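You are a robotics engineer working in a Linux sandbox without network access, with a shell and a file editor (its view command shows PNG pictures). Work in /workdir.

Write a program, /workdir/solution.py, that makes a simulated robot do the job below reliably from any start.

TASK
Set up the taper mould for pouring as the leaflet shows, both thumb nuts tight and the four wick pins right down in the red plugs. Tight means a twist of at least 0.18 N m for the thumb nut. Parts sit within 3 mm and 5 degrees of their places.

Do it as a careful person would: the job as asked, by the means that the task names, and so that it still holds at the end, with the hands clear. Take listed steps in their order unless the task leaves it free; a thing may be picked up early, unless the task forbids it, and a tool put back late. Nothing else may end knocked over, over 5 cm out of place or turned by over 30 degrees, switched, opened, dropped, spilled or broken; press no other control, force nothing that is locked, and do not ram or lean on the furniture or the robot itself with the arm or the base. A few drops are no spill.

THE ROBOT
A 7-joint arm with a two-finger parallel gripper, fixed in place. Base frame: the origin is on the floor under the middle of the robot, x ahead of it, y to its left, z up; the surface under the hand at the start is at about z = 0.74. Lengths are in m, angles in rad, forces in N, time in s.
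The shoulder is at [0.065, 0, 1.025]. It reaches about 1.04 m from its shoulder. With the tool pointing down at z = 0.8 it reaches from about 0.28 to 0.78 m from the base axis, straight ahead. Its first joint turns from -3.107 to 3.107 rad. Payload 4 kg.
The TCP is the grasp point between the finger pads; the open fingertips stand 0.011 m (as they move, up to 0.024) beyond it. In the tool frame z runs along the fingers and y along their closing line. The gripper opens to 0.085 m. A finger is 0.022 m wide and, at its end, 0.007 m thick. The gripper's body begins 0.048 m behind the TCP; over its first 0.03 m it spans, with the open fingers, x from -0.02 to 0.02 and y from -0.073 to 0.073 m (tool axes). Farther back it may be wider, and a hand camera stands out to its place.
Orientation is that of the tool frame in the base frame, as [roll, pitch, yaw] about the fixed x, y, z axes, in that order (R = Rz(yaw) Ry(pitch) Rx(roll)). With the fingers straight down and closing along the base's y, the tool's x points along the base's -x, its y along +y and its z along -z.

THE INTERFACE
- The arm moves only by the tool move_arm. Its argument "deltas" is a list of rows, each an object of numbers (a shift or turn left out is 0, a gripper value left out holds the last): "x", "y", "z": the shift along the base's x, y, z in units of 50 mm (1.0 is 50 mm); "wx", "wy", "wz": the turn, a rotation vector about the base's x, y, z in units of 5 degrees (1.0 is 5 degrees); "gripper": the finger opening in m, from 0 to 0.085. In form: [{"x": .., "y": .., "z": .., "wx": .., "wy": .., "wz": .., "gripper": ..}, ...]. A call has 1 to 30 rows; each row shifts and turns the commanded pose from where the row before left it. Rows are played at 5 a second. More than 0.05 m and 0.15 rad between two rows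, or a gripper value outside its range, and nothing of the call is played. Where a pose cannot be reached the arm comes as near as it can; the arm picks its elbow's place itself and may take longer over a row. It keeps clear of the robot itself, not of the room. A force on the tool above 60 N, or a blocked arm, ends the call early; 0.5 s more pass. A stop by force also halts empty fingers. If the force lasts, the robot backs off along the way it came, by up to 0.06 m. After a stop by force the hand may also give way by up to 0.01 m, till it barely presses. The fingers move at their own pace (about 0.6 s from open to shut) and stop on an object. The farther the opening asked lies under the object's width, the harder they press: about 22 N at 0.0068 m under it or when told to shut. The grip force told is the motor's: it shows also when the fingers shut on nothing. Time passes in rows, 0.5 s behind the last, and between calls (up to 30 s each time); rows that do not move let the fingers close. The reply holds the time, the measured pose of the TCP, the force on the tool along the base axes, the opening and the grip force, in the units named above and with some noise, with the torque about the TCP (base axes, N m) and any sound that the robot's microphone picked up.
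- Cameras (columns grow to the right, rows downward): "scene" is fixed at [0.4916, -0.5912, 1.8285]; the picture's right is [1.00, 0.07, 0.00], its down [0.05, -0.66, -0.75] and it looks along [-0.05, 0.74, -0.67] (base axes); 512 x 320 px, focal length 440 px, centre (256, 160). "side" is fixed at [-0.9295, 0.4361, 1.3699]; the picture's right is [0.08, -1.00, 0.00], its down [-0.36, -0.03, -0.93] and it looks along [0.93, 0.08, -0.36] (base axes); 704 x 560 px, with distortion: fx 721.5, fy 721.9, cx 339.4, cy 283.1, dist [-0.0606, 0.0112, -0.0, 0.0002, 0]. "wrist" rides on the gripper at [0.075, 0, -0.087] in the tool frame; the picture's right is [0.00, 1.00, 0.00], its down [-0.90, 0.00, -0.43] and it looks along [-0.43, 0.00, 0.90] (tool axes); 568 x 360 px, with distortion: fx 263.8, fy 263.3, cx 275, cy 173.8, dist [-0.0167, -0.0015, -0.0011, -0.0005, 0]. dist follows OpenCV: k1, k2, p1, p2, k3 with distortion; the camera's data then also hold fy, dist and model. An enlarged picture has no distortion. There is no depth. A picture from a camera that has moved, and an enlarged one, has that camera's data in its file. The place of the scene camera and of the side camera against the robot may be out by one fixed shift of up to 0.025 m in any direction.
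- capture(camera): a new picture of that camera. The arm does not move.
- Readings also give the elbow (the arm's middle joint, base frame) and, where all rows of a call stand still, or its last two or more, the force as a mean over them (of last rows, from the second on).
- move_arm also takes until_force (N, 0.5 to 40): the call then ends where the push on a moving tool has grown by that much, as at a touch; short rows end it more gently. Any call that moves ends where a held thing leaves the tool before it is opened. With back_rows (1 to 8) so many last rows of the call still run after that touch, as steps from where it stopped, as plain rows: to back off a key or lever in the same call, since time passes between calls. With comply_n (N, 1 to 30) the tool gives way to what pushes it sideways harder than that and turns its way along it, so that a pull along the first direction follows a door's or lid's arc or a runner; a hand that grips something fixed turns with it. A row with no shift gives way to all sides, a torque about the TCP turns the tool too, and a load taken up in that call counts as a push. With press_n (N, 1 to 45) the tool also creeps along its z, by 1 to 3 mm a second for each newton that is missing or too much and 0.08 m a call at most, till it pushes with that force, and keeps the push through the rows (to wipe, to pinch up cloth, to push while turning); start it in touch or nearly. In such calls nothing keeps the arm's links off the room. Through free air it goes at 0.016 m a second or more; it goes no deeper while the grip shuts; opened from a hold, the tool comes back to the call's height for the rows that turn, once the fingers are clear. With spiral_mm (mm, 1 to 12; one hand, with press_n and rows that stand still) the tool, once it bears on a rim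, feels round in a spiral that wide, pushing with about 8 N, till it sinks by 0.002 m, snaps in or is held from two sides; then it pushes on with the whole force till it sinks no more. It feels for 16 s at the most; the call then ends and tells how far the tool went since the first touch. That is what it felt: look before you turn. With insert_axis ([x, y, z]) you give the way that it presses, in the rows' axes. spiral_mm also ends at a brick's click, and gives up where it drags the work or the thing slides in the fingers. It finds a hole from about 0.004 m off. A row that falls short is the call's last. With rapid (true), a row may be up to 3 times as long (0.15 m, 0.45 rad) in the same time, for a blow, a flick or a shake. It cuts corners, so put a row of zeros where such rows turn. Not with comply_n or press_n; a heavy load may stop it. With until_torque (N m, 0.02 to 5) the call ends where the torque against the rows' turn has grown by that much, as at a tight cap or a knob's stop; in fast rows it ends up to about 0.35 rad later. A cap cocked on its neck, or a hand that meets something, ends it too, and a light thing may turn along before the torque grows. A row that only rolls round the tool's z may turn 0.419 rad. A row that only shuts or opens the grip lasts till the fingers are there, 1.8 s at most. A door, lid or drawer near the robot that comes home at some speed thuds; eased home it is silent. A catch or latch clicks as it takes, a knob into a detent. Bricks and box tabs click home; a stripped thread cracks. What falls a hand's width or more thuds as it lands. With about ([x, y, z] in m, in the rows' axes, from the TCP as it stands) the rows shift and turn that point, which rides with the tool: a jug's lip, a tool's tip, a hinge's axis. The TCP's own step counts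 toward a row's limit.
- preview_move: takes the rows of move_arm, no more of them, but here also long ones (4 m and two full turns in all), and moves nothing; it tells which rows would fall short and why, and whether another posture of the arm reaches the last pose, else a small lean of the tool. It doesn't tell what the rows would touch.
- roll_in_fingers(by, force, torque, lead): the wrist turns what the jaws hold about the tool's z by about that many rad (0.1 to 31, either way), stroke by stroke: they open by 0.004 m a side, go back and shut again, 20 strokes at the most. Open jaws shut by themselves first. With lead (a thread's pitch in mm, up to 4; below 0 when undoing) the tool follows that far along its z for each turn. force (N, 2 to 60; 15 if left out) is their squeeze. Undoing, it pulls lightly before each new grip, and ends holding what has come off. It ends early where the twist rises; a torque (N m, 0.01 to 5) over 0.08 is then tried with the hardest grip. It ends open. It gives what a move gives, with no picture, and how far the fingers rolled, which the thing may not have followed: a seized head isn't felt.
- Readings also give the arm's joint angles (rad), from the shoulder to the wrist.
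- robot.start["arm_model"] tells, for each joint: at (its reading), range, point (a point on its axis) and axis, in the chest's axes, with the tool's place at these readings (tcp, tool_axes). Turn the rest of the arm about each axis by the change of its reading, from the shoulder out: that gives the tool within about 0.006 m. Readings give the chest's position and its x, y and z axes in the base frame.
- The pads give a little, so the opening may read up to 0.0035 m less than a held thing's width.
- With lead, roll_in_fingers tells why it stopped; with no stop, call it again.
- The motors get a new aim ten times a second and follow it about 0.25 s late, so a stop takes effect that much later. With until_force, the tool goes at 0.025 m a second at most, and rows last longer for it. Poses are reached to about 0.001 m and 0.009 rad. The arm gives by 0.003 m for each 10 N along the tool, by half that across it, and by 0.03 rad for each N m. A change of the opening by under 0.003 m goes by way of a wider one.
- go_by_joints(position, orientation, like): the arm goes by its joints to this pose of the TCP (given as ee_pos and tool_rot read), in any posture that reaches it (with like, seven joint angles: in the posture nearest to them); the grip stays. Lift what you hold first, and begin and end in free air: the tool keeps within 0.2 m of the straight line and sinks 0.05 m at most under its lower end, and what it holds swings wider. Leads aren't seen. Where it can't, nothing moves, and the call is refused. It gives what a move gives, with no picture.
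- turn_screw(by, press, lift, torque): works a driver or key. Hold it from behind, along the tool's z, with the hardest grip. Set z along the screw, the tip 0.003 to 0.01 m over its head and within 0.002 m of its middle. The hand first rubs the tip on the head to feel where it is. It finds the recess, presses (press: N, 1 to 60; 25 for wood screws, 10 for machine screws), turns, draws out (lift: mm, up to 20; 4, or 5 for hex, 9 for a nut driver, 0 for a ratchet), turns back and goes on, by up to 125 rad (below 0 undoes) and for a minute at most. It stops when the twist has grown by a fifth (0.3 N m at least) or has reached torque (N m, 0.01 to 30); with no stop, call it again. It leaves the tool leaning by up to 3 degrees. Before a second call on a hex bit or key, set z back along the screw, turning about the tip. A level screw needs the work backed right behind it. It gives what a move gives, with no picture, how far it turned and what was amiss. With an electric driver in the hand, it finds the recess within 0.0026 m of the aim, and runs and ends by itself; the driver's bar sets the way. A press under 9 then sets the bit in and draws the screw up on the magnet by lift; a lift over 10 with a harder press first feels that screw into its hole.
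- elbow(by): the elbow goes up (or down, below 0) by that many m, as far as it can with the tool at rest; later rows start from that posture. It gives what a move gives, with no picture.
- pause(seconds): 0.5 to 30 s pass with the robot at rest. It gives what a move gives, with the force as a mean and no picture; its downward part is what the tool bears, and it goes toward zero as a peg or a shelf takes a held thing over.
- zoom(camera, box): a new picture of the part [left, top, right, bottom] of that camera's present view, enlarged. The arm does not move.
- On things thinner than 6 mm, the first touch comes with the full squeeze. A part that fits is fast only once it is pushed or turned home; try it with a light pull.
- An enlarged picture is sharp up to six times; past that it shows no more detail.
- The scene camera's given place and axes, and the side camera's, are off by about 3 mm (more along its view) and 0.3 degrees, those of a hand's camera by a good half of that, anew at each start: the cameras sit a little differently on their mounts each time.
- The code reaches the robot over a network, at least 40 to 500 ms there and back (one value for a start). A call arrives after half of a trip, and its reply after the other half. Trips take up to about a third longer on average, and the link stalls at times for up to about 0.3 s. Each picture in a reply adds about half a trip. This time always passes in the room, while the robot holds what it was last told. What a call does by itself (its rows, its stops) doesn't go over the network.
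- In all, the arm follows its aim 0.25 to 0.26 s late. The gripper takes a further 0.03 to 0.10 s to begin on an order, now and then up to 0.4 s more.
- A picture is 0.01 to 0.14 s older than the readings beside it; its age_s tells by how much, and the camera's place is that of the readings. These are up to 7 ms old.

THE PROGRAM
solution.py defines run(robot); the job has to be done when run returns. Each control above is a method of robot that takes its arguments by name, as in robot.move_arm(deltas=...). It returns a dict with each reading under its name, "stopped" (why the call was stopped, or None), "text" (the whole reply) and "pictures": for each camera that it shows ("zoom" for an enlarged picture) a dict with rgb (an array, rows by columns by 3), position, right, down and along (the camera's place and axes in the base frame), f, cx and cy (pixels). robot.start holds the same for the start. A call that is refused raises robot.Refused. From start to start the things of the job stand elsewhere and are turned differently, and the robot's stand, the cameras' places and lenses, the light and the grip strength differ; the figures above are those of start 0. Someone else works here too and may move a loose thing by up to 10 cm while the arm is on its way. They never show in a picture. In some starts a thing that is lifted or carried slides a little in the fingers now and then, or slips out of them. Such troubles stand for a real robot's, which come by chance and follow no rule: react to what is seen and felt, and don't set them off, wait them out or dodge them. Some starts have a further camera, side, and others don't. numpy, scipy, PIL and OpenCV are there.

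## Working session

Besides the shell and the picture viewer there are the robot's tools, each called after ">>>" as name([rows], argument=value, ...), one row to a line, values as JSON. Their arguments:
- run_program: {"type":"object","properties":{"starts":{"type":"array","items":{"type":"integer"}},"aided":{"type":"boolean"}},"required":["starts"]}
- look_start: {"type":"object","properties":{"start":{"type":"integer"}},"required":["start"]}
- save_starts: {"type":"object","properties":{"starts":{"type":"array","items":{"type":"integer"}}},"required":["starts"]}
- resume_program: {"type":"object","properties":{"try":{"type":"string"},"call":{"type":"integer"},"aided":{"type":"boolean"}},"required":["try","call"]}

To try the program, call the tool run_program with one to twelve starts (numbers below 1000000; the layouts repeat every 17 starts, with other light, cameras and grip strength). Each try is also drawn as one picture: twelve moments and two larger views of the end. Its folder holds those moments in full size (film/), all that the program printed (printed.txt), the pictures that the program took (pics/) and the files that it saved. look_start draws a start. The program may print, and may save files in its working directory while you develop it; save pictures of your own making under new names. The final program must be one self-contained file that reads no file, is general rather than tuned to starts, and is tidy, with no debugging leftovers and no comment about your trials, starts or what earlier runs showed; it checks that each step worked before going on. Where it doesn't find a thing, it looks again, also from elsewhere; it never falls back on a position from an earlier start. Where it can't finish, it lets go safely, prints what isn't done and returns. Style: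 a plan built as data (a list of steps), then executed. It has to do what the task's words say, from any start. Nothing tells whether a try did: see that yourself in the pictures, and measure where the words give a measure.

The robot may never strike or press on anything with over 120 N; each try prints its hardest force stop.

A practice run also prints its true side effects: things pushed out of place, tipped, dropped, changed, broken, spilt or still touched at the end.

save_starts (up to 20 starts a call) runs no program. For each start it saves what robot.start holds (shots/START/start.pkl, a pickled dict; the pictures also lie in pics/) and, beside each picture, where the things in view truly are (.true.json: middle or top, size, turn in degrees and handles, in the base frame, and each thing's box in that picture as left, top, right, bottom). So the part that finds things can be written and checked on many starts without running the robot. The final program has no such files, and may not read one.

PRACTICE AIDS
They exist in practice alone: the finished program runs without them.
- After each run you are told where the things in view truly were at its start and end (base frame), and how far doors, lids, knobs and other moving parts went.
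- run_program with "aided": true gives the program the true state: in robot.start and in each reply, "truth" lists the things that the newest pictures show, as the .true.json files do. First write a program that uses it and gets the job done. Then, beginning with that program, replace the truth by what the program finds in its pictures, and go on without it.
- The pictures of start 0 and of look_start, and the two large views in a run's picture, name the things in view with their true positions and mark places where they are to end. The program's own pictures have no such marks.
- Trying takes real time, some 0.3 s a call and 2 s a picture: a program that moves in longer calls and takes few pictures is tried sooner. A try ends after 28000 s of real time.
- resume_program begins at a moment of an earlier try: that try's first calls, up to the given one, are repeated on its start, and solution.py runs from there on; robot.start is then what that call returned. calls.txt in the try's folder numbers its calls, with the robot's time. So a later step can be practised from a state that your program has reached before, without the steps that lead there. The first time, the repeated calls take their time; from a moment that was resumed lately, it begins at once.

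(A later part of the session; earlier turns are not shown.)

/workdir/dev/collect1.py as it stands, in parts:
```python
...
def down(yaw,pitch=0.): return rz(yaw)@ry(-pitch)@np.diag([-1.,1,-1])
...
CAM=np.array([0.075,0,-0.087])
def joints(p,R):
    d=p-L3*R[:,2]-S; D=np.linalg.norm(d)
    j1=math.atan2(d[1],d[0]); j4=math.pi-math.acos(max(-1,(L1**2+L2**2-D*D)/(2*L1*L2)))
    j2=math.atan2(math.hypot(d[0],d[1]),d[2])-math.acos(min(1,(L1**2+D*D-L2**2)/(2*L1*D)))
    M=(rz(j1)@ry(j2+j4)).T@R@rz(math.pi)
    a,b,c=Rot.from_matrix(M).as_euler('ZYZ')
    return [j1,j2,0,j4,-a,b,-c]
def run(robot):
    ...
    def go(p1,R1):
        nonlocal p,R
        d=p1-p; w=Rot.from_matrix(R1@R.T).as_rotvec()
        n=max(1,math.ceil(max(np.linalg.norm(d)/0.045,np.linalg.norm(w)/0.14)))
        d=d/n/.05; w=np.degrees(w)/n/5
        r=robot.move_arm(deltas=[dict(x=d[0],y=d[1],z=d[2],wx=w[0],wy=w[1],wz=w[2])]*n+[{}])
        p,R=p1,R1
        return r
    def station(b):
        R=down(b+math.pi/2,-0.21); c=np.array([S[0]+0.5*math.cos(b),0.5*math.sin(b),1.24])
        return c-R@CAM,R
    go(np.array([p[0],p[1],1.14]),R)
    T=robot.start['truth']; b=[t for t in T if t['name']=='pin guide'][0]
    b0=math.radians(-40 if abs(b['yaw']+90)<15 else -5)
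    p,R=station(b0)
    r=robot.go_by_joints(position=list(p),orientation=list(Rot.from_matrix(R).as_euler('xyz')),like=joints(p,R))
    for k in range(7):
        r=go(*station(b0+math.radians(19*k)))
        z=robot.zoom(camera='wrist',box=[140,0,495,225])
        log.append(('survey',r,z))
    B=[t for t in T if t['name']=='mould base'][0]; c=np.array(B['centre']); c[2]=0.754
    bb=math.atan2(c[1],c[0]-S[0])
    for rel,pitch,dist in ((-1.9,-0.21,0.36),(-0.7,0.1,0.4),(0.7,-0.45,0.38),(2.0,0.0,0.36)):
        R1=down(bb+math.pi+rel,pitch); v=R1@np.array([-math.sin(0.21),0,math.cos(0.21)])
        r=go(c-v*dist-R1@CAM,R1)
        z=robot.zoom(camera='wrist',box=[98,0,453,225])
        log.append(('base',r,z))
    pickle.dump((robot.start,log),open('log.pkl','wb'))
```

```bash
cd /workdir; mkdir -p src; cat > src/a_geometry.py <<'E'
"""Sets up the taper mould: plugs, tubes, pouring head, pin guide, thumb nuts and wick pins.

The hand camera finds every part by fitting a model of its edges to pictures. Each part is looked at
before it is gripped and again in the fingers, is set in by feel, and is checked in its seat.
"""
import copy
import itertools
import math
from collections import namedtuple
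from dataclasses import dataclass, field

import cv2
import numpy as np
from scipy import ndimage
from scipy.spatial.transform import Rotation

# ---------------------------------------------------------------------------------------------------
# Poses and solids (metres and radians; a pose is a 4 x 4 matrix)
# ---------------------------------------------------------------------------------------------------

X, Y, Z = np.eye(3)
MM = 0.001
DEG = math.pi / 180
norm = np.linalg.norm


def turn(vector):
    return Rotation.from_rotvec(vector).as_matrix()


def turn_between(start, end):
    """The rotation vector, in outer axes, that leads from one pose's orientation to another's."""
    return Rotation.from_matrix(end[:3, :3] @ start[:3, :3].T).as_rotvec()


def unit(vectors):
    return vectors / np.maximum(norm(vectors, axis=-1, keepdims=True), 1e-12)


def swing(start, end):
    """The least rotation vector that takes one direction into another."""
    axis = np.cross(start, end)
    return (unit(axis) if norm(axis) > 1e-9 else X) * math.atan2(norm(axis), start @ end)


def wrap(angle):
    return (angle + math.pi) % (2 * math.pi) - math.pi


def pose(position=(0, 0, 0), rotation=np.eye(3)):
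    result = np.eye(4)
    result[:3, :3], result[:3, 3] = rotation, position
    return result


def inverse(frame):
    return pose(-frame[:3, :3].T @ frame[:3, 3], frame[:3, :3].T)


def carry(frame, points):
    return np.asarray(points, float) @ frame[:3, :3].T + frame[:3, 3]


def shifted(frame, shift):
    return pose(frame[:3, 3] + shift, frame[:3, :3])


def turned(frame, vector, pivot):
    rotation = turn(vector)
    return pose(pivot + rotation @ (frame[:3, 3] - pivot), rotation @ frame[:3, :3])


def lean(frame):
    """The angle between a pose's z axis and the vertical."""
    return math.acos(np.clip(frame[2, 2], -1, 1))


def circle(count):
    angles = np.arange(count) * 2 * math.pi / count
    return np.stack([np.cos(angles), np.sin(angles), 0 * angles], 1)


def spaced(start, end, step):
    return np.linspace(start, end, max(2, math.ceil(norm(np.subtract(end, start)) / step) + 1))


Solid = namedtuple("Solid", "round centre half")


def block(xs, ys, zs):
    """A box from its spans in mm; a single number stands for a span to both sides."""
    spans = np.array([(-s, s) if np.isscalar(s) else sorted(s) for s in (xs, ys, zs)]) * MM
    return Solid(False, spans.mean(1), (spans[:, 1] - spans[:, 0]) / 2)


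def drum(radius, zs, x=0):
    """A cylinder along z, in mm."""
    return block((x - radius, x + radius), radius, zs)._replace(round=True)


def distance(solids, points):
    """Signed distance from each point to the nearest solid."""
    nearest = np.full(points.shape[:-1], np.inf)
    for solid in solids:
        offset = points - solid.centre
        over = np.abs(offset) - solid.half
        if solid.round:
            over = np.stack([np.hypot(offset[..., 0], offset[..., 1]) - solid.half[0], over[..., 2]], -1)
        nearest = np.minimum(nearest, norm(np.maximum(over, 0), axis=-1) + np.minimum(over.max(-1), 0))
    return nearest


def first_hit(solids, eye, points):
    """Where the sight line to each point first meets a solid: 1 at the point, infinite if never."""
    rays = points - eye
    rays = np.where(np.abs(rays) < 1e-12, 1e-12, rays)
    first = np.full(points.shape[:-1], np.inf)
    for solid in solids:
        start = eye - solid.centre
        low, high = (-solid.half - start) / rays, (solid.half - start) / rays
        enter, leave = np.minimum(low, high).max(-1), np.maximum(low, high).min(-1)
        if solid.round:
            a, b = (rays[..., :2] ** 2).sum(-1), rays[..., :2] @ start[:2]
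            square = b * b - a * (start[:2] @ start[:2] - solid.half[0] ** 2)
            root = np.sqrt(np.maximum(square, 0))
            enter = np.maximum(enter, (-b - root) / a)
            leave = np.where(square > 0, np.minimum(leave, (root - b) / a), -np.inf)
        first = np.where((enter < leave) & (enter > 0), np.minimum(first, enter), first)
    return first


def skin(solids, step):
    """Points spread over the surfaces of solids."""
    points = []
    for solid in solids:
        if solid.round:
            radius, height = solid.half[0], solid.half[2]
            rim = circle(max(4, math.ceil(2 * math.pi * radius / step))) * radius
            local = [rim + z * Z for z in spaced(-height, height, step)]
            local = np.vstack(local + [rim / 2 + height * Z, rim / 2 - height * Z])
        else:
            local = np.stack(np.meshgrid(*[spaced(-h, h, step) for h in solid.half]), -1).reshape(-1, 3)
            local = local[(np.abs(local) > solid.half - 1e-9).any(1)]
        points.append(local + solid.centre)
    return np.vstack(points)


E
cat > src/c_vision.py <<'E'
# ---------------------------------------------------------------------------------------------------
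# Pictures and the fitting of edge models
# ---------------------------------------------------------------------------------------------------

# Each tone weighs the logarithms of red, green and blue so that one material stands out from wood.
TONES = {
    "red": (1.4, -1.4, 0), "green": (-1, 1, 0), "blue": (-0.7, 0, 0.7), "gold": (-0.8, 2.2, -1.4),
    "pale": (-0.3, 0, 1.3), "grey": (-1.3, 0, 1.6), "dark": (-0.8, 0, 0), "light": (0.4, 0.5, 0.4),
}
WOOD = np.array([180.0, 123.0, 81.0])


class View:
    """An undistorted picture, balanced on the bench's wood, with its camera's pose."""

    def __init__(self, picture, wood=WOOD):
        axes = np.column_stack([picture["right"], picture["down"], picture["along"]])
        self.camera = pose(picture["position"], Rotation.from_matrix(axes).as_matrix())
        self.focal, self.centre = picture["f"], np.array([picture["cx"], picture["cy"]]) - 0.5
        self.rgb = (picture["rgb"] * (WOOD / wood)).astype(np.float32)
        self.size = np.array(self.rgb.shape[1::-1])
        self.log = np.log(cv2.GaussianBlur(self.rgb, (0, 0), 0.7) + 4)
        self.screens = []

    @property
    def eye(self):
        return self.camera[:3, 3]

    def seen_from(self, frame):
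        """The same picture with its camera and screens given in another frame."""
        view = copy.copy(self)
        view.camera = inverse(frame) @ self.camera
        view.screens = [(inverse(frame) @ place, solids) for place, solids in self.screens]
        return view

    def project(self, points):
        local = carry(inverse(self.camera), points)
        return self.centre + self.focal * local[..., :2] / np.maximum(local[..., 2:], 1e-3)

    def on_level(self, pixels, height):
        """The points at a height that show at these pixels."""
        flat = (np.asarray(pixels, float) - self.centre) / self.focal
        rays = np.concatenate([flat, np.ones_like(flat[..., :1])], -1) @ self.camera[:3, :3].T
        return self.eye + rays * (height - self.eye[2]) / np.minimum(rays[..., 2:], -1e-3)

    def shows(self, points, border=3):
        """Which points are in the picture and not behind a screen, such as a finger."""
        pixels = self.project(points)
        shown = ((pixels >= border) & (pixels < self.size - 1 - border)).all(-1)
        for place, solids in self.screens:
            back = inverse(place)
            shown[shown] = first_hit(solids, carry(back, self.eye), carry(back, points[shown])) > 0.995
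        return shown

    def pixel_size(self, point):
        return abs(carry(inverse(self.camera), point)[2]) / self.focal


def sample(image, pixels):
    pixels = pixels.astype(np.float32)
    return cv2.remap(image, pixels[..., 0], pixels[..., 1], cv2.INTER_LINEAR, borderMode=cv2.BORDER_REPLICATE)


def outline(solids, eye, step):
    """Points on the silhouette of solids, with the edge's direction and the way outward at each."""
    points, along = [], []
    for solid in solids:
        if solid.round:
            radius, height = solid.half[0], solid.half[2]
            rim = circle(max(8, math.ceil(2 * math.pi * radius / step)))
            points += [solid.centre + rim * radius + side * height * Z for side in (-1, 1)]
            along += [np.cross(Z, rim)] * 2
            toward = (eye - solid.centre) * (X + Y)
            angle = math.acos(min(1, radius / max(norm(toward), 1e-9)))
            lines = [(turn(side * angle * Z) @ unit(toward) * radius, height * Z) for side in (-1, 1)]
        else:
            lines = [(np.roll([0, a, b], k) * solid.half, np.eye(3)[k] * solid.half)
                     for k in range(3) for a in (-1, 1) for b in (-1, 1)]
        for middle, reach in lines:
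            points.append(solid.centre + spaced(middle - reach, middle + reach, step)[1:-1])
            along.append(np.tile(unit(reach), (len(points[-1]), 1)))
    points, along = np.vstack(points), np.vstack(along)
    aside = unit(np.cross(along, points - eye))
    left, right = (np.isfinite(first_hit(solids, eye, points + side * 0.2 * MM * aside)) for side in (1, -1))
    edge = left != right
    return points[edge], along[edge], np.where(left[:, None], -aside, aside)[edge]


def model_edges(kind, eye):
    """A part's visible edges: points, directions, ways outward, and the tone that is higher inside."""
    edges = []
    for solids, tone in kind.outlines:
        points, along, outward = outline(solids, eye, kind.step)
        edges.append((points, along, outward, np.tile(TONES[tone], (len(points), 1))))
    for ring in kind.rings:
        if (eye[2] - ring.z * MM) * ring.facing > 0.15 * norm(eye):
            rim = circle(max(10, math.ceil(2 * math.pi * ring.radius * MM / kind.step)))
            points = (rim * ring.radius + ring.x * X + ring.z * Z) * MM
            edges.append((points, np.cross(Z, rim), rim, np.tile(TONES[ring.tone], (len(rim), 1)) * ring.sign))
    edges = [np.vstack(column) for column in zip(*edges)]
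    free = first_hit(kind.solids, eye, edges[0]) > 1 - 1.5 * MM / norm(eye)
    return [column[free] for column in edges]


Match = namedtuple("Match", "points pixels normals offsets expected")


def match_edges(kind, place, view, reach):
    """Looks across each model edge, up to `reach` pixels away, for the edge in the picture."""
    points, along, outward, tones = model_edges(kind, carry(inverse(place), view.eye))
    shown = view.shows(carry(place, points)) & view.shows(carry(place, points + 0.7 * MM * outward))
    points, along, outward, tones = points[shown], along[shown], outward[shown], tones[shown]
    if len(points) == 0:
        return Match(points, np.zeros((0, 2)), np.zeros((0, 2)), np.zeros(0), 0)
    pixels = view.project(carry(place, points))
    tangents = unit(view.project(carry(place, points + 0.1 * MM * along)) - pixels)
    normals = tangents[:, ::-1] * (1, -1)
    normals *= np.sign(((view.project(carry(place, points + 0.1 * MM * outward)) - pixels) * normals).sum(1))[:, None]

    def across(image, steps):
        line = pixels[:, None] + steps[..., None] * normals[:, None]
        return sum(sample(image, line + side * tangents[:, None]) for side in (-1.5, 0, 1.5)) / 3

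    steps = np.arange(-math.ceil(reach) - 1.5, math.ceil(reach) + 2)
    profile = (across(view.log, steps[None]) * tones[:, None]).sum(-1)
    drop, steps = profile[:, :-3] - profile[:, 3:], steps[:-3] + 1.5
    peaks = (drop >= ndimage.maximum_filter1d(drop, 3, axis=1)) * np.minimum(drop, 0.7)
    best = (peaks * (1 - 0.4 * (steps / steps[-1]) ** 2)).argmax(1)
    found = (peaks[np.arange(len(best)), best] > kind.contrast) & (np.abs(steps[best]) < steps[-1])

    # The share of the inner colour in the pixels across an edge places it to a fraction of a pixel.
    offsets, half = steps[best], min(2.5, max(1.5, 1.5 * MM / view.pixel_size(place[:3, 3])))
    for _ in range(2):
        colours = across(view.rgb, offsets[:, None] + np.linspace(-half, half, 9))
        span = colours[:, :1] - colours[:, -1:]
        share = ((colours - colours[:, -1:]) * span).sum(-1) / ((span ** 2).sum(-1) + 1e-6)
        offsets = offsets + (np.clip(share, 0, 1).sum(1) - 4.5) * half / 4
    targets = pixels + offsets[:, None] * normals
    return Match(points[found], targets[found], normals[found], offsets[found], len(points))


def misfit(match, place, view):
    return ((view.project(carry(place, match.points)) - match.pixels) * match.normals).sum(1)


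def solve(residual, start, scale):
    """Robust Gauss-Newton steps for unknowns that each have a standard normal prior."""
    x, basis = start.copy(), np.eye(len(start))
    for _ in range(3):
        errors = residual(x)
        slopes = np.stack([(residual(x + 1e-3 * e) - errors) / 1e-3 for e in basis], 1)
        weighted = slopes.T / (1 + (errors / scale) ** 2) ** 2 / max(1.5, scale) ** 2
        x -= np.linalg.solve(weighted @ slopes + basis, weighted @ errors + x)
    return x


def agreement(kind, place, views):
    """The share of a part's expected edges that the pictures show where they should be."""
    good = expected = 0
    for view in views:
        slack = max(1.0, 0.3 * MM / view.pixel_size(place[:3, 3]))
        match = match_edges(kind, place, view, slack + 1)
        good, expected = good + (np.abs(match.offsets) < slack).sum(), expected + match.expected
    return good / max(expected, 25)


def fit(kind, guess, views, spread, reach):
    """Refines a pose on pictures; returns it with its agreement.

    `spread` says how far the guess may be off, as shifts along and turns about the three axes;
    `reach` is how far from the guess edges are looked for.
    """
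    pivot = carry(guess, kind.middle)
    views = [view for view in views if view.shows(carry(guess, kind.corners), -20).any()]
    if not views:
        return guess, 0.0

    def placed(x):
        return shifted(turned(guess, x[3:] * spread[3:], pivot), x[:3] * spread[:3])

    x, pixels = np.zeros(6), max(3.0, reach / min(view.pixel_size(pivot) for view in views))
    for window in np.geomspace(pixels, 2.5, max(3, round(2 * math.log2(pixels / 2.5)) + 2)):
        matches = [match_edges(kind, placed(x), view, window) for view in views]
        if sum(len(match.points) for match in matches) < 8:
            return guess, 0.0
        x = solve(lambda y: np.concatenate([misfit(m, placed(y), v) for m, v in zip(matches, views)]),
                  x, 0.5 * window)
    return placed(x), agreement(kind, placed(x), views)


def calibrate(kind, guess, views):
    """Finds how the camera sits on its mount, and a flat part's pose, from views on all sides of it."""
    spread = np.array([3 * MM] * 3 + [0.4 * DEG] * 3 + [10 * MM] * 3 + [2 * DEG])

    def unpack(x):
        x = x * spread
        return pose(x[:3], turn(x[3:6])), shifted(turned(guess, x[9] * Z, guess[:3, 3]), x[6:9])

    def corrected(mount):
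        copies = [copy.copy(view) for view in views]
        for view in copies:
            view.camera = view.camera @ mount
        return copies

    def residual(x):
        mount, place = unpack(x)
        return 3 * np.concatenate([misfit(m, place, v) for m, v in zip(matches, corrected(mount))])

    x = np.zeros(10)
    for window in (12, 8, 5, 3, 2, 2):
        mount, place = unpack(x)
        matches = [match_edges(kind, place, view, window) for view in corrected(mount)]
        x = solve(residual, x, 1.2 * window)
    mount, place = unpack(x)
    return mount, place, agreement(kind, place, corrected(mount))


E
cat > src/b_parts.py <<'E'
Ring = namedtuple("Ring", "x z radius tone sign facing", defaults=(1, 1))
@dataclass(eq=False)
class Kind:
    name: str
    solids: list
    outlines: list
    rings: list
    step: float
    contrast: float = 0.15
    def __post_init__(self):
        self.skin = skin(self.solids, 6 * MM)
        self.corners = skin(self.solids, 30 * MM)
        self.middle = self.solids[0].centre
SLAB=[block(135,40,(0,14))]
BASE=Kind("base",SLAB,[(SLAB,"blue")],[],4*MM)
E
cat > dev/util.py <<'E'
import sys, glob, pickle, json, importlib, os
import numpy as np, cv2
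np.set_printoptions(precision=2,suppress=True,sign=' ',floatmode='fixed',linewidth=170)
def load_src():
    src=''.join(open(f).read() for f in sorted(glob.glob('/workdir/src/*.py')))
    open('/workdir/dev/sol.py','w').write(src)
    sys.path.insert(0,'/workdir/dev')
    import sol
    return sol
def pic(path):
    c=json.load(open(path[:-4]+'.json')); c['rgb']=cv2.imread(path)[...,::-1].copy(); return c
def draw(S,kind,place,view,im=None,col=(0,255,0),scale=1,reach=3):
    if im is None: im=cv2.resize(np.clip(view.rgb[...,::-1],0,255).astype('u1'),None,fx=scale,fy=scale,interpolation=cv2.INTER_CUBIC)
    P=S.model_edges(kind,S.carry(S.inverse(place),view.eye))[0]; W=S.carry(place,P); W=W[view.shows(W)]
    for u in view.project(W): cv2.circle(im,tuple(int(round(k)) for k in ((u+.5)*scale-.5)*16),16,(255,0,255),-1,cv2.LINE_AA,4)
    m=S.match_edges(kind,place,view,reach)
    for u in m.pixels: cv2.circle(im,tuple(int(round(k)) for k in ((u+.5)*scale-.5)*16),16,col,-1,cv2.LINE_AA,4)
    return im
def grid(ims,cols):
    H=max(i.shape[0] for i in ims); W=max(i.shape[1] for i in ims); rows=(len(ims)+cols-1)//cols
    M=np.zeros((rows*H,cols*W,3),np.uint8)
    for k,i in enumerate(ims): M[k//cols*H:k//cols*H+i.shape[0],k%cols*W:k%cols*W+i.shape[1]]=i
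    return M
E
cat > /tmp/m.py <<'E'
import sys; sys.path.insert(0,'/workdir/dev')
from util import *
S=load_src(); import time
for f in sorted(glob.glob('runs/009*/log.pkl')):
    st,log=pickle.load(open(f,'rb'))
    B=[t for t in st['truth'] if t['name']=='mould base'][0]
    g=S.pose([*B['centre'][:2],0.74],S.turn(S.Z*np.radians(B['yaw'])))
    for sel in (('base',),('base','survey')):
        V=[S.View(l[2]['pictures']['zoom']) for l in log if l[0] in sel]
        t=time.time(); m,p,q=S.calibrate(S.BASE,g,V)
        for v in V: v.camera=v.camera@m
        e=[S.match_edges(S.BASE,p,v,2).offsets for v in V]; e=np.concatenate(e)
        print(f[9:17],'mount',m[:3,3]*1e3,S.turn_between(np.eye(4),m)*1e3,'base',(p-g)[:3,3]*1e3,'%.2f'%np.degrees(S.turn_between(g,p)[2]),'q %.2f res %.2f %.2f t %.2f'%(q,np.median(e),1.48*np.median(abs(e-np.median(e))),time.time()-t))
E
python3 /tmp/m.py
```

```text
start0/l mount [ 1.01 -0.22 -2.72] [-3.46  3.33 -3.91] base [-0.75  0.10  3.86] 0.00 q 0.99 res 0.01 0.14 t 0.35
start0/l mount [ 0.86  0.54 -2.43] [-1.32  3.33 -2.12] base [-0.74  0.11  3.78] -0.08 q 0.96 res 0.00 0.16 t 0.77
start1/l mount [ 1.49  1.91 -2.40] [ 6.41 -6.46  3.03] base [ 0.08 -0.12  2.78] -0.42 q 0.97 res -0.06 0.23 t 0.34
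start1/l mount [ 0.49  0.42 -2.96] [ 2.11 -3.18 -0.81] base [-0.11 -0.16  3.19] -0.18 q 0.91 res 0.02 0.21 t 0.73
start15/ mount [-1.92  1.21 -1.45] [ 0.97  0.66  4.27] base [-0.36 -0.13  3.78] -0.28 q 0.98 res 0.02 0.34 t 0.34
start15/ mount [-2.68  0.89 -1.59] [ 0.07  3.59  0.78] base [-0.44 -0.15  3.78] -0.04 q 0.97 res 0.13 0.34 t 0.80
start19/ mount [ 1.34  2.79 -0.15] [ 2.58 -2.71 -0.23] base [-0.00  0.25  3.86] 0.20 q 0.90 res 0.00 0.19 t 0.34
start19/ mount [ 0.01  3.11  0.19] [ 3.53  1.36 -1.62] base [ 0.02  0.18  3.83] 0.32 q 0.93 res 0.05 0.21 t 0.73
start24/ mount [ 3.31 -0.66 -3.02] [-2.58 -1.19 -1.25] base [-0.46 -0.09  3.38] 0.35 q 0.98 res -0.01 0.26 t 0.34
start24/ mount [ 1.00  0.97 -2.46] [ 1.82  5.37 -1.82] base [-0.36 -0.07  3.10] 0.46 q 0.95 res -0.08 0.28 t 0.70
start28/ mount [-2.25  0.79 -3.80] [ 2.72 -0.40  1.82] base [-0.82  0.55  3.37] -0.23 q 0.99 res 0.03 0.12 t 0.34
start28/ mount [-1.67 -1.23 -4.96] [-3.57 -0.19 -5.94] base [-0.92  0.49  4.16] 0.17 q 0.96 res 0.03 0.14 t 0.74
start31/ mount [ 1.13  0.10 -3.43] [-2.63 -2.39 -0.72] base [ 0.36 -0.40  3.09] 0.09 q 0.99 res -0.05 0.17 t 0.33
start31/ mount [ 0.07 -0.16 -3.68] [-3.49  0.92 -3.53] base [ 0.33 -0.47  3.32] 0.30 q 0.92 res -0.01 0.19 t 0.75
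start5/l mount [ 0.38 -0.14 -2.36] [ 0.20 -2.86  2.38] base [-0.05  0.08  4.14] -0.06 q 0.99 res 0.00 0.22 t 0.34
start5/l mount [-0.72 -0.61 -2.68] [-1.33  0.88 -1.53] base [-0.10  0.02  4.33] 0.20 q 0.98 res 0.04 0.18 t 0.73
```

```bash
cd /workdir; cat > /tmp/m.py <<'E'
import sys; sys.path.insert(0,'/workdir/dev')
from util import *
S=load_src(); import copy
from scipy.optimize import least_squares
ims=[]
for f in sorted(glob.glob('runs/009*/log.pkl')):
    st,log=pickle.load(open(f,'rb'))
    B=[t for t in st['truth'] if t['name']=='mould base'][0]
    g=S.pose([*B['centre'][:2],0.74],S.turn(S.Z*np.radians(B['yaw'])))
    V=[S.View(l[2]['pictures']['zoom']) for l in log]
    m,p,q=S.calibrate(S.BASE,g,V)
    def cor(m,fs=0,dc=(0,0)):
        o=[copy.copy(v) for v in V]
        for v in o: v.camera=v.camera@m; v.focal=v.focal*(1+fs)
        return o
    M=[S.match_edges(S.BASE,p,v,3) for v in cor(m)]
    for free in (0,1):
        def res(x):
            mm=S.pose(x[:3]/1e3,S.turn(x[3:6]/1e3)); pl=S.shifted(S.turned(g,x[9]/1e3*S.Z,g[:3,3]),x[6:9]/1e3)
            sc=np.array([1,1+x[10]/80,1+x[11]/14])
            return np.concatenate([S.misfit(a._replace(points=a.points*sc),pl,v)-x[13] for a,v in zip(M,cor(mm,x[12]/1e3*free))]+[x/30])
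        r=least_squares(res,np.zeros(14),loss='cauchy',f_scale=0.4); x=r.x
        print(f[9:17],x[:3],x[3:6],'base',x[6:9],'w,h',x[10:12],'f %.1f dil %.2f'%(x[12],x[13]),'%.3f'%np.median(abs(r.fun)))
    if len(ims)<2:
        im=draw(S,S.BASE,p,cor(m)[8],scale=2); ims.append(im)
cv2.imwrite('/tmp/a.png',ims[0])
E
python3 /tmp/m.py
```

```text
start0/l [ 0.99  0.38 -2.82] [-1.94  2.99 -2.26] base [-0.75  0.10  6.89] w,h [-0.22 -3.49] f 0.0 dil -0.27 0.088
start0/l [ 0.97  0.39 -2.94] [-1.91  3.07 -2.26] base [-0.75  0.10  6.88] w,h [-0.22 -3.49] f 0.4 dil -0.27 0.087
start1/l [ 0.71  0.37 -3.24] [ 1.82 -3.63 -1.20] base [-0.08 -0.15  2.63] w,h [-0.46  0.53] f -0.0 dil -0.21 0.131
start1/l [ 0.71  0.37 -3.21] [ 1.81 -3.65 -1.20] base [-0.08 -0.15  2.63] w,h [-0.46  0.52] f -0.1 dil -0.21 0.131
start15/ [-1.54  0.81 -2.96] [-1.10  0.63  0.45] base [-0.45 -0.15  3.95] w,h [-0.50 -0.49] f 0.0 dil -0.59 0.169
start15/ [-0.86  0.61 -0.45] [-1.40 -1.21  0.93] base [-0.39 -0.13  3.89] w,h [-0.49 -0.58] f -6.6 dil -0.58 0.168
start19/ [ 0.27  3.39 -0.56] [ 3.48  0.79 -2.50] base [  0.02   0.31  11.91] w,h [ 0.13 -8.66] f 0.0 dil -0.32 0.123
start19/ [ 0.21  3.34  0.08] [ 3.36  0.93 -2.33] base [  0.02   0.28  12.03] w,h [ 0.12 -8.80] f -1.7 dil -0.33 0.118
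start24/ [ 1.95  0.43 -1.15] [ 1.29  2.77 -1.94] base [-0.39 -0.05  9.07] w,h [ 0.47 -7.12] f 0.0 dil 0.08 0.104
start24/ [ 2.42  0.67 -3.72] [ 2.00  1.38 -1.73] base [-0.40 -0.05  8.75] w,h [ 0.48 -6.81] f 7.8 dil 0.12 0.098
start28/ [-1.89 -1.08 -5.35] [-3.38  0.13 -4.74] base [-0.91  0.50  4.84] w,h [-0.23 -0.87] f 0.0 dil -0.21 0.105
start28/ [-2.05 -1.11 -4.71] [-3.61  0.41 -4.32] base [-0.90  0.50  5.48] w,h [-0.35 -1.45] f -2.6 dil -0.31 0.107
start31/ [-0.02 -0.13 -4.06] [-3.69  1.05 -3.35] base [ 0.34 -0.45  4.27] w,h [-0.50 -1.07] f 0.0 dil -0.30 0.096
start31/ [ 0.08 -0.16 -3.67] [-3.80  0.76 -3.32] base [ 0.34 -0.45  4.44] w,h [-0.51 -1.23] f -1.2 dil -0.32 0.092
start5/l [-0.60 -0.60 -3.11] [-1.60  0.72 -2.34] base [-0.09  0.03  5.58] w,h [-0.29 -1.55] f 0.0 dil -0.30 0.098
start5/l [-0.40 -0.74 -2.25] [-1.98  0.19 -2.35] base [-0.08  0.04  5.88] w,h [-0.31 -1.90] f -2.5 dil -0.33 0.093
```

```bash
cd /workdir; python3 - <<'E'
s=open('dev/collect1.py').read()
i=s.index("    T=robot.start['truth']")
s=s[:i]+'''    T=robot.start['truth']
    B=[t for t in T if t['name']=='mould base'][0]; c=np.array(B['centre']); c[2]=0.754
    yaw=math.radians(B['yaw']); ax=np.array([math.cos(yaw),math.sin(yaw),0]); ay=np.array([-ax[1],ax[0],0])
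    bb=math.atan2(c[1],c[0]-S[0])
    p,R=station(bb)
    r=robot.go_by_joints(position=list(p),orientation=list(Rot.from_matrix(R).as_euler('xyz')),like=joints(p,R))
    for rel,pitch,dist in ((-1.57,-0.21,0.45),(-1.57,0.45,0.33),(-1.57,-0.7,0.3),(-0.6,0.0,0.3),(0,-0.6,0.33),(0.7,0.3,0.36),(1.57,0.45,0.33),(1.57,-0.7,0.3),(1.57,-0.1,0.28)):
        R1=down(bb+math.pi+rel,pitch); v=R1@np.array([-math.sin(0.21),0,math.cos(0.21)])
        r=go(c-v*dist-R1@CAM,R1)
        z=robot.zoom(camera='wrist',box=[98,0,453,225])
        log.append(('base',r,z))
        for sx in (-1,1):
            X=c+sx*0.09*ax-z['pictures']['zoom']['position']; P=z['pictures']['zoom']
            u=275+263.8*(X@P['right'])/(X@P['along']); w=173.8+263.8*(X@P['down'])/(X@P['along'])
            z2=robot.zoom(camera='wrist',box=[max(0,u-85),max(0,w-54),min(568,u+85),min(360,w+54)])
            log.append(('end',r,z2))
    R1=down(bb+math.pi+1.57,0)
    robot.move_arm(deltas=[dict(gripper=0.0)])
    def touch(x,z0,z1,tag):
        nonlocal p
        go(np.array([x[0],x[1],0.95]),R1); go(np.array([x[0],x[1],z0]),R1)
        n=round((z0-z1)/0.001)
        r=robot.move_arm(deltas=[dict(z=-0.02)]*n,until_force=4); r2=robot.pause(seconds=0.5)
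        print(tag,r['ee_pos'],r2['ee_pos'],r2['wrist_force'],r['stopped'])
        p=np.array(r['ee_pos']); go(np.array([x[0],x[1],0.95]),R1)
    R1=down(yaw+math.pi/2,0) if abs((yaw+math.pi/2-bb-math.pi-1.57+math.pi)%(2*math.pi)-math.pi)<1.57 else down(yaw-math.pi/2,0)
    touch(c+ay*0.028,0.79,0.77,'base'); touch(c+ax*0.0225*0,0.79,0.77,'mid'); touch(c+ax*0.114,0.93,0.91,'stud')
    pickle.dump((robot.start,log),open('log.pkl','wb'))
'''
open('solution.py','w').write(s)
E
```

```text
(no output)
```

>>> run_program(starts=[10,1], aided=true)

```text
start 10: the program ran to its end; ended at 72 s after 54 calls; force stops 0; side effects: none; picture: runs/010_start10/film.png
truly, at the start (base frame, m): mould base middle [0.45, -0.158, 0.817], turned -178.0 degrees; tip plug middle [0.473, 0.348, 0.752], turned 154.0 degrees; tip plug middle [0.495, 0.283, 0.752], turned -8.0 degrees; tip plug middle [0.427, 0.157, 0.752], turned -81.0 degrees; tip plug middle [0.438, 0.033, 0.752], turned -155.0 degrees; mould tube middle [0.53, 0.033, 0.785], turned -40.0 degrees; mould tube middle [0.349, -0.017, 0.785], turned 69.0 degrees; mould tube middle [0.623, 0.005, 0.785], turned -101.0 degrees; mould tube middle [0.709, 0.225, 0.785], turned -4.0 degrees; pouring head middle [0.627, 0.242, 0.752], turned -92.0 degrees; pin guide middle [0.651, -0.39, 0.756], turned -92.0 degrees; wick pin middle [0.539, -0.279, 0.812], turned -83.0 degrees; wick pin middle [0.545, -0.329, 0.812], turned -83.0 degrees; wick pin middle [0.549, -0.377, 0.812], turned -83.0 degrees; wick pin middle [0.554, -0.427, 0.812], turned -83.0 degrees; thumb nut middle [0.428, -0.293, 0.747], turned -75.0 degrees
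truly, at the end (base frame, m): mould base middle [0.45, -0.158, 0.817], turned -178.0 degrees; tip plug middle [0.473, 0.348, 0.752], turned 154.0 degrees; tip plug middle [0.495, 0.283, 0.752], turned -8.0 degrees; tip plug middle [0.427, 0.157, 0.752], turned -81.0 degrees; tip plug middle [0.438, 0.033, 0.752], turned -155.0 degrees; mould tube middle [0.53, 0.033, 0.785], turned -40.0 degrees; mould tube middle [0.349, -0.017, 0.785], turned 69.0 degrees; mould tube middle [0.623, 0.005, 0.785], turned -101.0 degrees; mould tube middle [0.709, 0.225, 0.785], turned -4.0 degrees; pouring head middle [0.627, 0.242, 0.752], turned -92.0 degrees; pin guide middle [0.651, -0.39, 0.756], turned -92.0 degrees; wick pin middle [0.539, -0.279, 0.812], turned -83.0 degrees; wick pin middle [0.545, -0.329, 0.812], turned -83.0 degrees; wick pin middle [0.549, -0.377, 0.812], turned -83.0 degrees; wick pin middle [0.554, -0.427, 0.812], turned -83.0 degrees; thumb nut middle [0.428, -0.293, 0.747], turned -75.0 degrees
base [0.4677, -0.1908, 0.7828] [0.4679, -0.1909, 0.7828] [-0.7, -0.3, -0.9] stopped in row 13: the force on the tool changed by as much as was asked; the commanded pose now lies on the row's line, as far along as the tool got
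mid [0.4495, -0.158, 0.7827] [0.4494, -0.158, 0.7827] [0.9, 0.3, -0.3] stopped in row 9: the force on the tool changed by as much as was asked; the commanded pose now lies on the row's line, as far along as the tool got
stud [0.3358, -0.1622, 0.9187] [0.3359, -0.1622, 0.9187] [-0.4, -0.7, 0.0] stopped in row 15: the force on the tool changed by as much as was asked; the commanded pose now lies on the row's line, as far along as the tool got

start 1: the program ran to its end; ended at 61 s after 54 calls; force stops 0; side effects: none; picture: runs/010_start1/film.png
truly, at the start (base frame, m): mould base middle [0.495, 0.015, 0.817], turned 180.0 degrees; tip plug middle [0.465, 0.445, 0.752], turned -38.0 degrees; tip plug middle [0.542, 0.44, 0.752], turned -108.0 degrees; tip plug middle [0.521, 0.257, 0.752], turned -74.0 degrees; tip plug middle [0.406, 0.255, 0.752], turned 139.0 degrees; mould tube middle [0.609, 0.505, 0.785], turned -147.0 degrees; mould tube middle [0.474, 0.141, 0.785], turned -114.0 degrees; mould tube middle [0.643, 0.119, 0.785], turned -77.0 degrees; mould tube middle [0.649, 0.564, 0.785], turned 7.0 degrees; pouring head middle [0.768, 0.486, 0.752], turned 116.0 degrees; pin guide middle [0.693, -0.192, 0.756], turned -88.0 degrees; wick pin middle [0.592, -0.102, 0.812], turned -85.0 degrees; wick pin middle [0.596, -0.152, 0.812], turned -85.0 degrees; wick pin middle [0.598, -0.201, 0.812], turned -85.0 degrees; wick pin middle [0.602, -0.251, 0.812], turned -85.0 degrees; thumb nut middle [0.451, -0.118, 0.747], turned -122.0 degrees
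truly, at the end (base frame, m): mould base middle [0.495, 0.015, 0.817], turned 180.0 degrees; tip plug middle [0.465, 0.445, 0.752], turned -38.0 degrees; tip plug middle [0.542, 0.44, 0.752], turned -108.0 degrees; tip plug middle [0.521, 0.257, 0.752], turned -74.0 degrees; tip plug middle [0.406, 0.255, 0.752], turned 139.0 degrees; mould tube middle [0.609, 0.505, 0.785], turned -147.0 degrees; mould tube middle [0.474, 0.141, 0.785], turned -114.0 degrees; mould tube middle [0.643, 0.119, 0.785], turned -77.0 degrees; mould tube middle [0.649, 0.564, 0.785], turned 7.0 degrees; pouring head middle [0.768, 0.486, 0.752], turned 116.0 degrees; pin guide middle [0.693, -0.192, 0.756], turned -88.0 degrees; wick pin middle [0.592, -0.102, 0.812], turned -85.0 degrees; wick pin middle [0.596, -0.152, 0.812], turned -85.0 degrees; wick pin middle [0.598, -0.201, 0.812], turned -85.0 degrees; wick pin middle [0.602, -0.251, 0.812], turned -85.0 degrees; thumb nut middle [0.451, -0.118, 0.747], turned -122.0 degrees
base [0.5098, -0.0105, 0.7826] [0.5097, -0.0104, 0.7826] [0.0, -0.8, 0.5] stopped in row 12: the force on the tool changed by as much as was asked; the commanded pose now lies on the row's line, as far along as the tool got
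mid [0.4948, 0.0146, 0.7826] [0.4947, 0.0146, 0.7826] [-0.1, 0.2, 0.5] stopped in row 10: the force on the tool changed by as much as was asked; the commanded pose now lies on the row's line, as far along as the tool got
stud [0.3807, 0.0153, 0.9183] [0.3807, 0.0152, 0.9183] [0.6, 0.4, 0.5] stopped in row 13: the force on the tool changed by as much as was asked; the commanded pose now lies on the row's line, as far along as the tool got
```

```bash
cd /workdir; sed -i 's/(0,14)/(0,18)/' src/b_parts.py; cat > /tmp/m.py <<'E'
import sys; sys.path.insert(0,'/workdir/dev')
from util import *
S=load_src(); import copy
from scipy.optimize import least_squares
for f in sorted(glob.glob('runs/010*/log.pkl')):
    st,log=pickle.load(open(f,'rb'))
    B=[t for t in st['truth'] if t['name']=='mould base'][0]
    g=S.pose([*B['centre'][:2],0.74],S.turn(S.Z*np.radians(B['yaw'])))
    V=[S.View(l[2]['pictures']['zoom']) for l in log]
    m,p,q=S.calibrate(S.BASE,g,V)
    print(f,m[:3,3]*1e3,S.turn_between(np.eye(4),m)*1e3,(p-g)[:3,3]*1e3,q)
    def cor(m,fs=0,dc=(0,0)):
        o=[copy.copy(v) for v in V]
        for v in o: v.camera=v.camera@m; v.focal=v.focal*(1+fs)
        return o
    M=[S.match_edges(S.BASE,p,v,3) for v in cor(m)]
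    for free in (0,1):
        def res(x):
            mm=S.pose(x[:3]/1e3,S.turn(x[3:6]/1e3)); pl=S.shifted(S.turned(g,x[9]/1e3*S.Z,g[:3,3]),x[6:9]/1e3)
            sc=np.array([1+x[14]/270*free,1+x[10]/80,1+x[11]/18])
            return np.concatenate([S.misfit(a._replace(points=a.points*sc),pl,v)-x[13] for a,v in zip(M,cor(mm,x[12]/1e3*free))]+[x/30])
        r=least_squares(res,np.zeros(15),loss='cauchy',f_scale=0.4); x=r.x
        print(x[:3],x[3:6],'base',x[6:9],'l,w,h',x[[14,10,11]],'f %.1f dil %.2f'%(x[12],x[13]),'%.3f'%np.median(abs(r.fun)))
    print(np.array([np.median(abs(a.offsets)) for a in M]))
    print(np.array([np.median(a.offsets) for a in M]))
    pickle.dump(m,open('dev/mount%s.pkl'%f.split('start')[1].split('/')[0],'wb'))
    for idx in ([1,2,4,5,25,26],[4,5,7,8,19,20,22,23],[0,3,6,18,21,24],[3,6,18,21,25,26]):
        m2,p2,q=S.calibrate(S.BASE,g,[V[i] for i in idx]); d=S.inverse(m)@m2
        print(idx,m2[:3,3]*1e3,S.turn_between(np.eye(4),m2)*1e3,(p2-g)[:3,3]*1e3,'err@.12,.25',(S.carry(d,[0,.03,.12])-[0,.03,.12])*1e3,(S.carry(d,[0,0,.25])-[0,0,.25])*1e3)
E
python3 /tmp/m.py
```

```text
runs/010_start1/log.pkl [ 0.23  1.22 -2.43] [ 4.48 -3.72  0.77] [-0.16 -0.04 -0.87] 0.8230256898192198
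[ 0.36  0.74 -2.06] [ 3.55 -4.24  1.65] base [-0.11 -0.01  1.29] l,w,h [ 0.00  0.07 -2.41] f 0.0 dil 0.02 0.152
[ 0.41  0.93 -2.70] [ 4.35 -4.41  1.82] base [-0.09 -0.01  1.26] l,w,h [-0.18  0.05 -2.39] f 3.2 dil 0.07 0.153
[ 0.09  0.10  0.15  0.54  0.57  0.30  0.31  0.63  0.66  0.15  0.55  0.50  0.13  0.20  0.27  0.29  0.74  0.36  0.20  0.30  0.21  0.48  1.04  0.46  0.06  0.17  0.13]
[ 0.08  0.10  0.14 -0.47 -0.29  0.06 -0.31 -0.62 -0.65  0.11  0.55  0.24  0.02  0.01 -0.09 -0.15 -0.74 -0.06 -0.14 -0.23 -0.11 -0.41 -1.03 -0.46  0.01 -0.17  0.11]
[1, 2, 4, 5, 25, 26] [-0.20 -0.62 -3.63] [-1.80 -6.05 14.27] [-0.15  0.66 -0.21] err@.12,.25 [-1.13 -1.10 -1.39] [-1.03 -0.28 -1.20]
[4, 5, 7, 8, 19, 20, 22, 23] [ 1.27 -1.87 -7.86] [-8.24 -1.20 -1.02] [-0.15  0.00  0.06] err@.12,.25 [ 1.37 -1.59 -5.82] [ 1.65  0.06 -5.45]
[0, 3, 6, 18, 21, 24] [ 0.41  0.73 -2.80] [ 2.58 -4.86  3.56] [-0.01  0.12 -0.69] err@.12,.25 [-0.04 -0.27 -0.43] [-0.10 -0.02 -0.37]
[3, 6, 18, 21, 25, 26] [-0.26  0.85 -2.84] [ 2.99 -2.74  3.75] [-0.08  0.12 -0.69] err@.12,.25 [-0.47 -0.19 -0.46] [-0.25  0.00 -0.41]
runs/010_start10/log.pkl [ 1.16  0.84 -1.35] [-0.99 -0.54 -4.93] [-0.13  0.90 -1.01] 0.8118279569892473
[ 1.08  0.89 -1.25] [-0.73 -0.37 -4.81] base [-0.14  0.87  1.70] l,w,h [ 0.00  0.04 -2.82] f 0.0 dil -0.02 0.177
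[ 1.05  1.15 -1.72] [-1.17 -0.07 -4.92] base [-0.22  0.90  1.63] l,w,h [ 1.30  0.44 -2.69] f -3.4 dil 0.02 0.172
[ 0.09  0.17  0.11  0.72  0.37  0.19  0.18  0.07  0.57  0.18  0.41  0.41  0.16  0.55  0.62  0.21  0.45  0.14  0.30  0.90  0.44  0.22  0.45  0.95  0.18  0.17  0.12]
[ 0.08  0.17  0.10 -0.06  0.25  0.11 -0.07 -0.07  0.55 -0.14 -0.28 -0.39 -0.00 -0.37  0.10 -0.09 -0.00  0.02 -0.27 -0.90 -0.44 -0.13 -0.07  0.04  0.07 -0.11 -0.02]
[1, 2, 4, 5, 25, 26] [-1.93 -2.67 -1.41] [-10.81   3.78   9.31] [-0.25  1.92 -2.08] err@.12,.25 [-2.99 -2.35 -0.36] [-2.02 -1.07 -0.08]
[4, 5, 7, 8, 19, 20, 22, 23] [-0.46  1.95 -5.00] [-1.59 -0.23  8.52] [ 0.03  1.15  0.12] err@.12,.25 [-1.99  1.17 -3.67] [-1.55  1.26 -3.65]
[0, 3, 6, 18, 21, 24] [-0.73  1.65 -1.98] [ 0.45  4.69 -6.39] [-0.35  0.98 -0.63] err@.12,.25 [-1.23  0.62 -0.59] [-0.59  0.44 -0.64]
[3, 6, 18, 21, 25, 26] [-0.05  0.74 -1.81] [-1.88  3.39 -7.15] [-0.31  0.96 -0.79] err@.12,.25 [-0.67  0.00 -0.49] [-0.23  0.12 -0.47]
```

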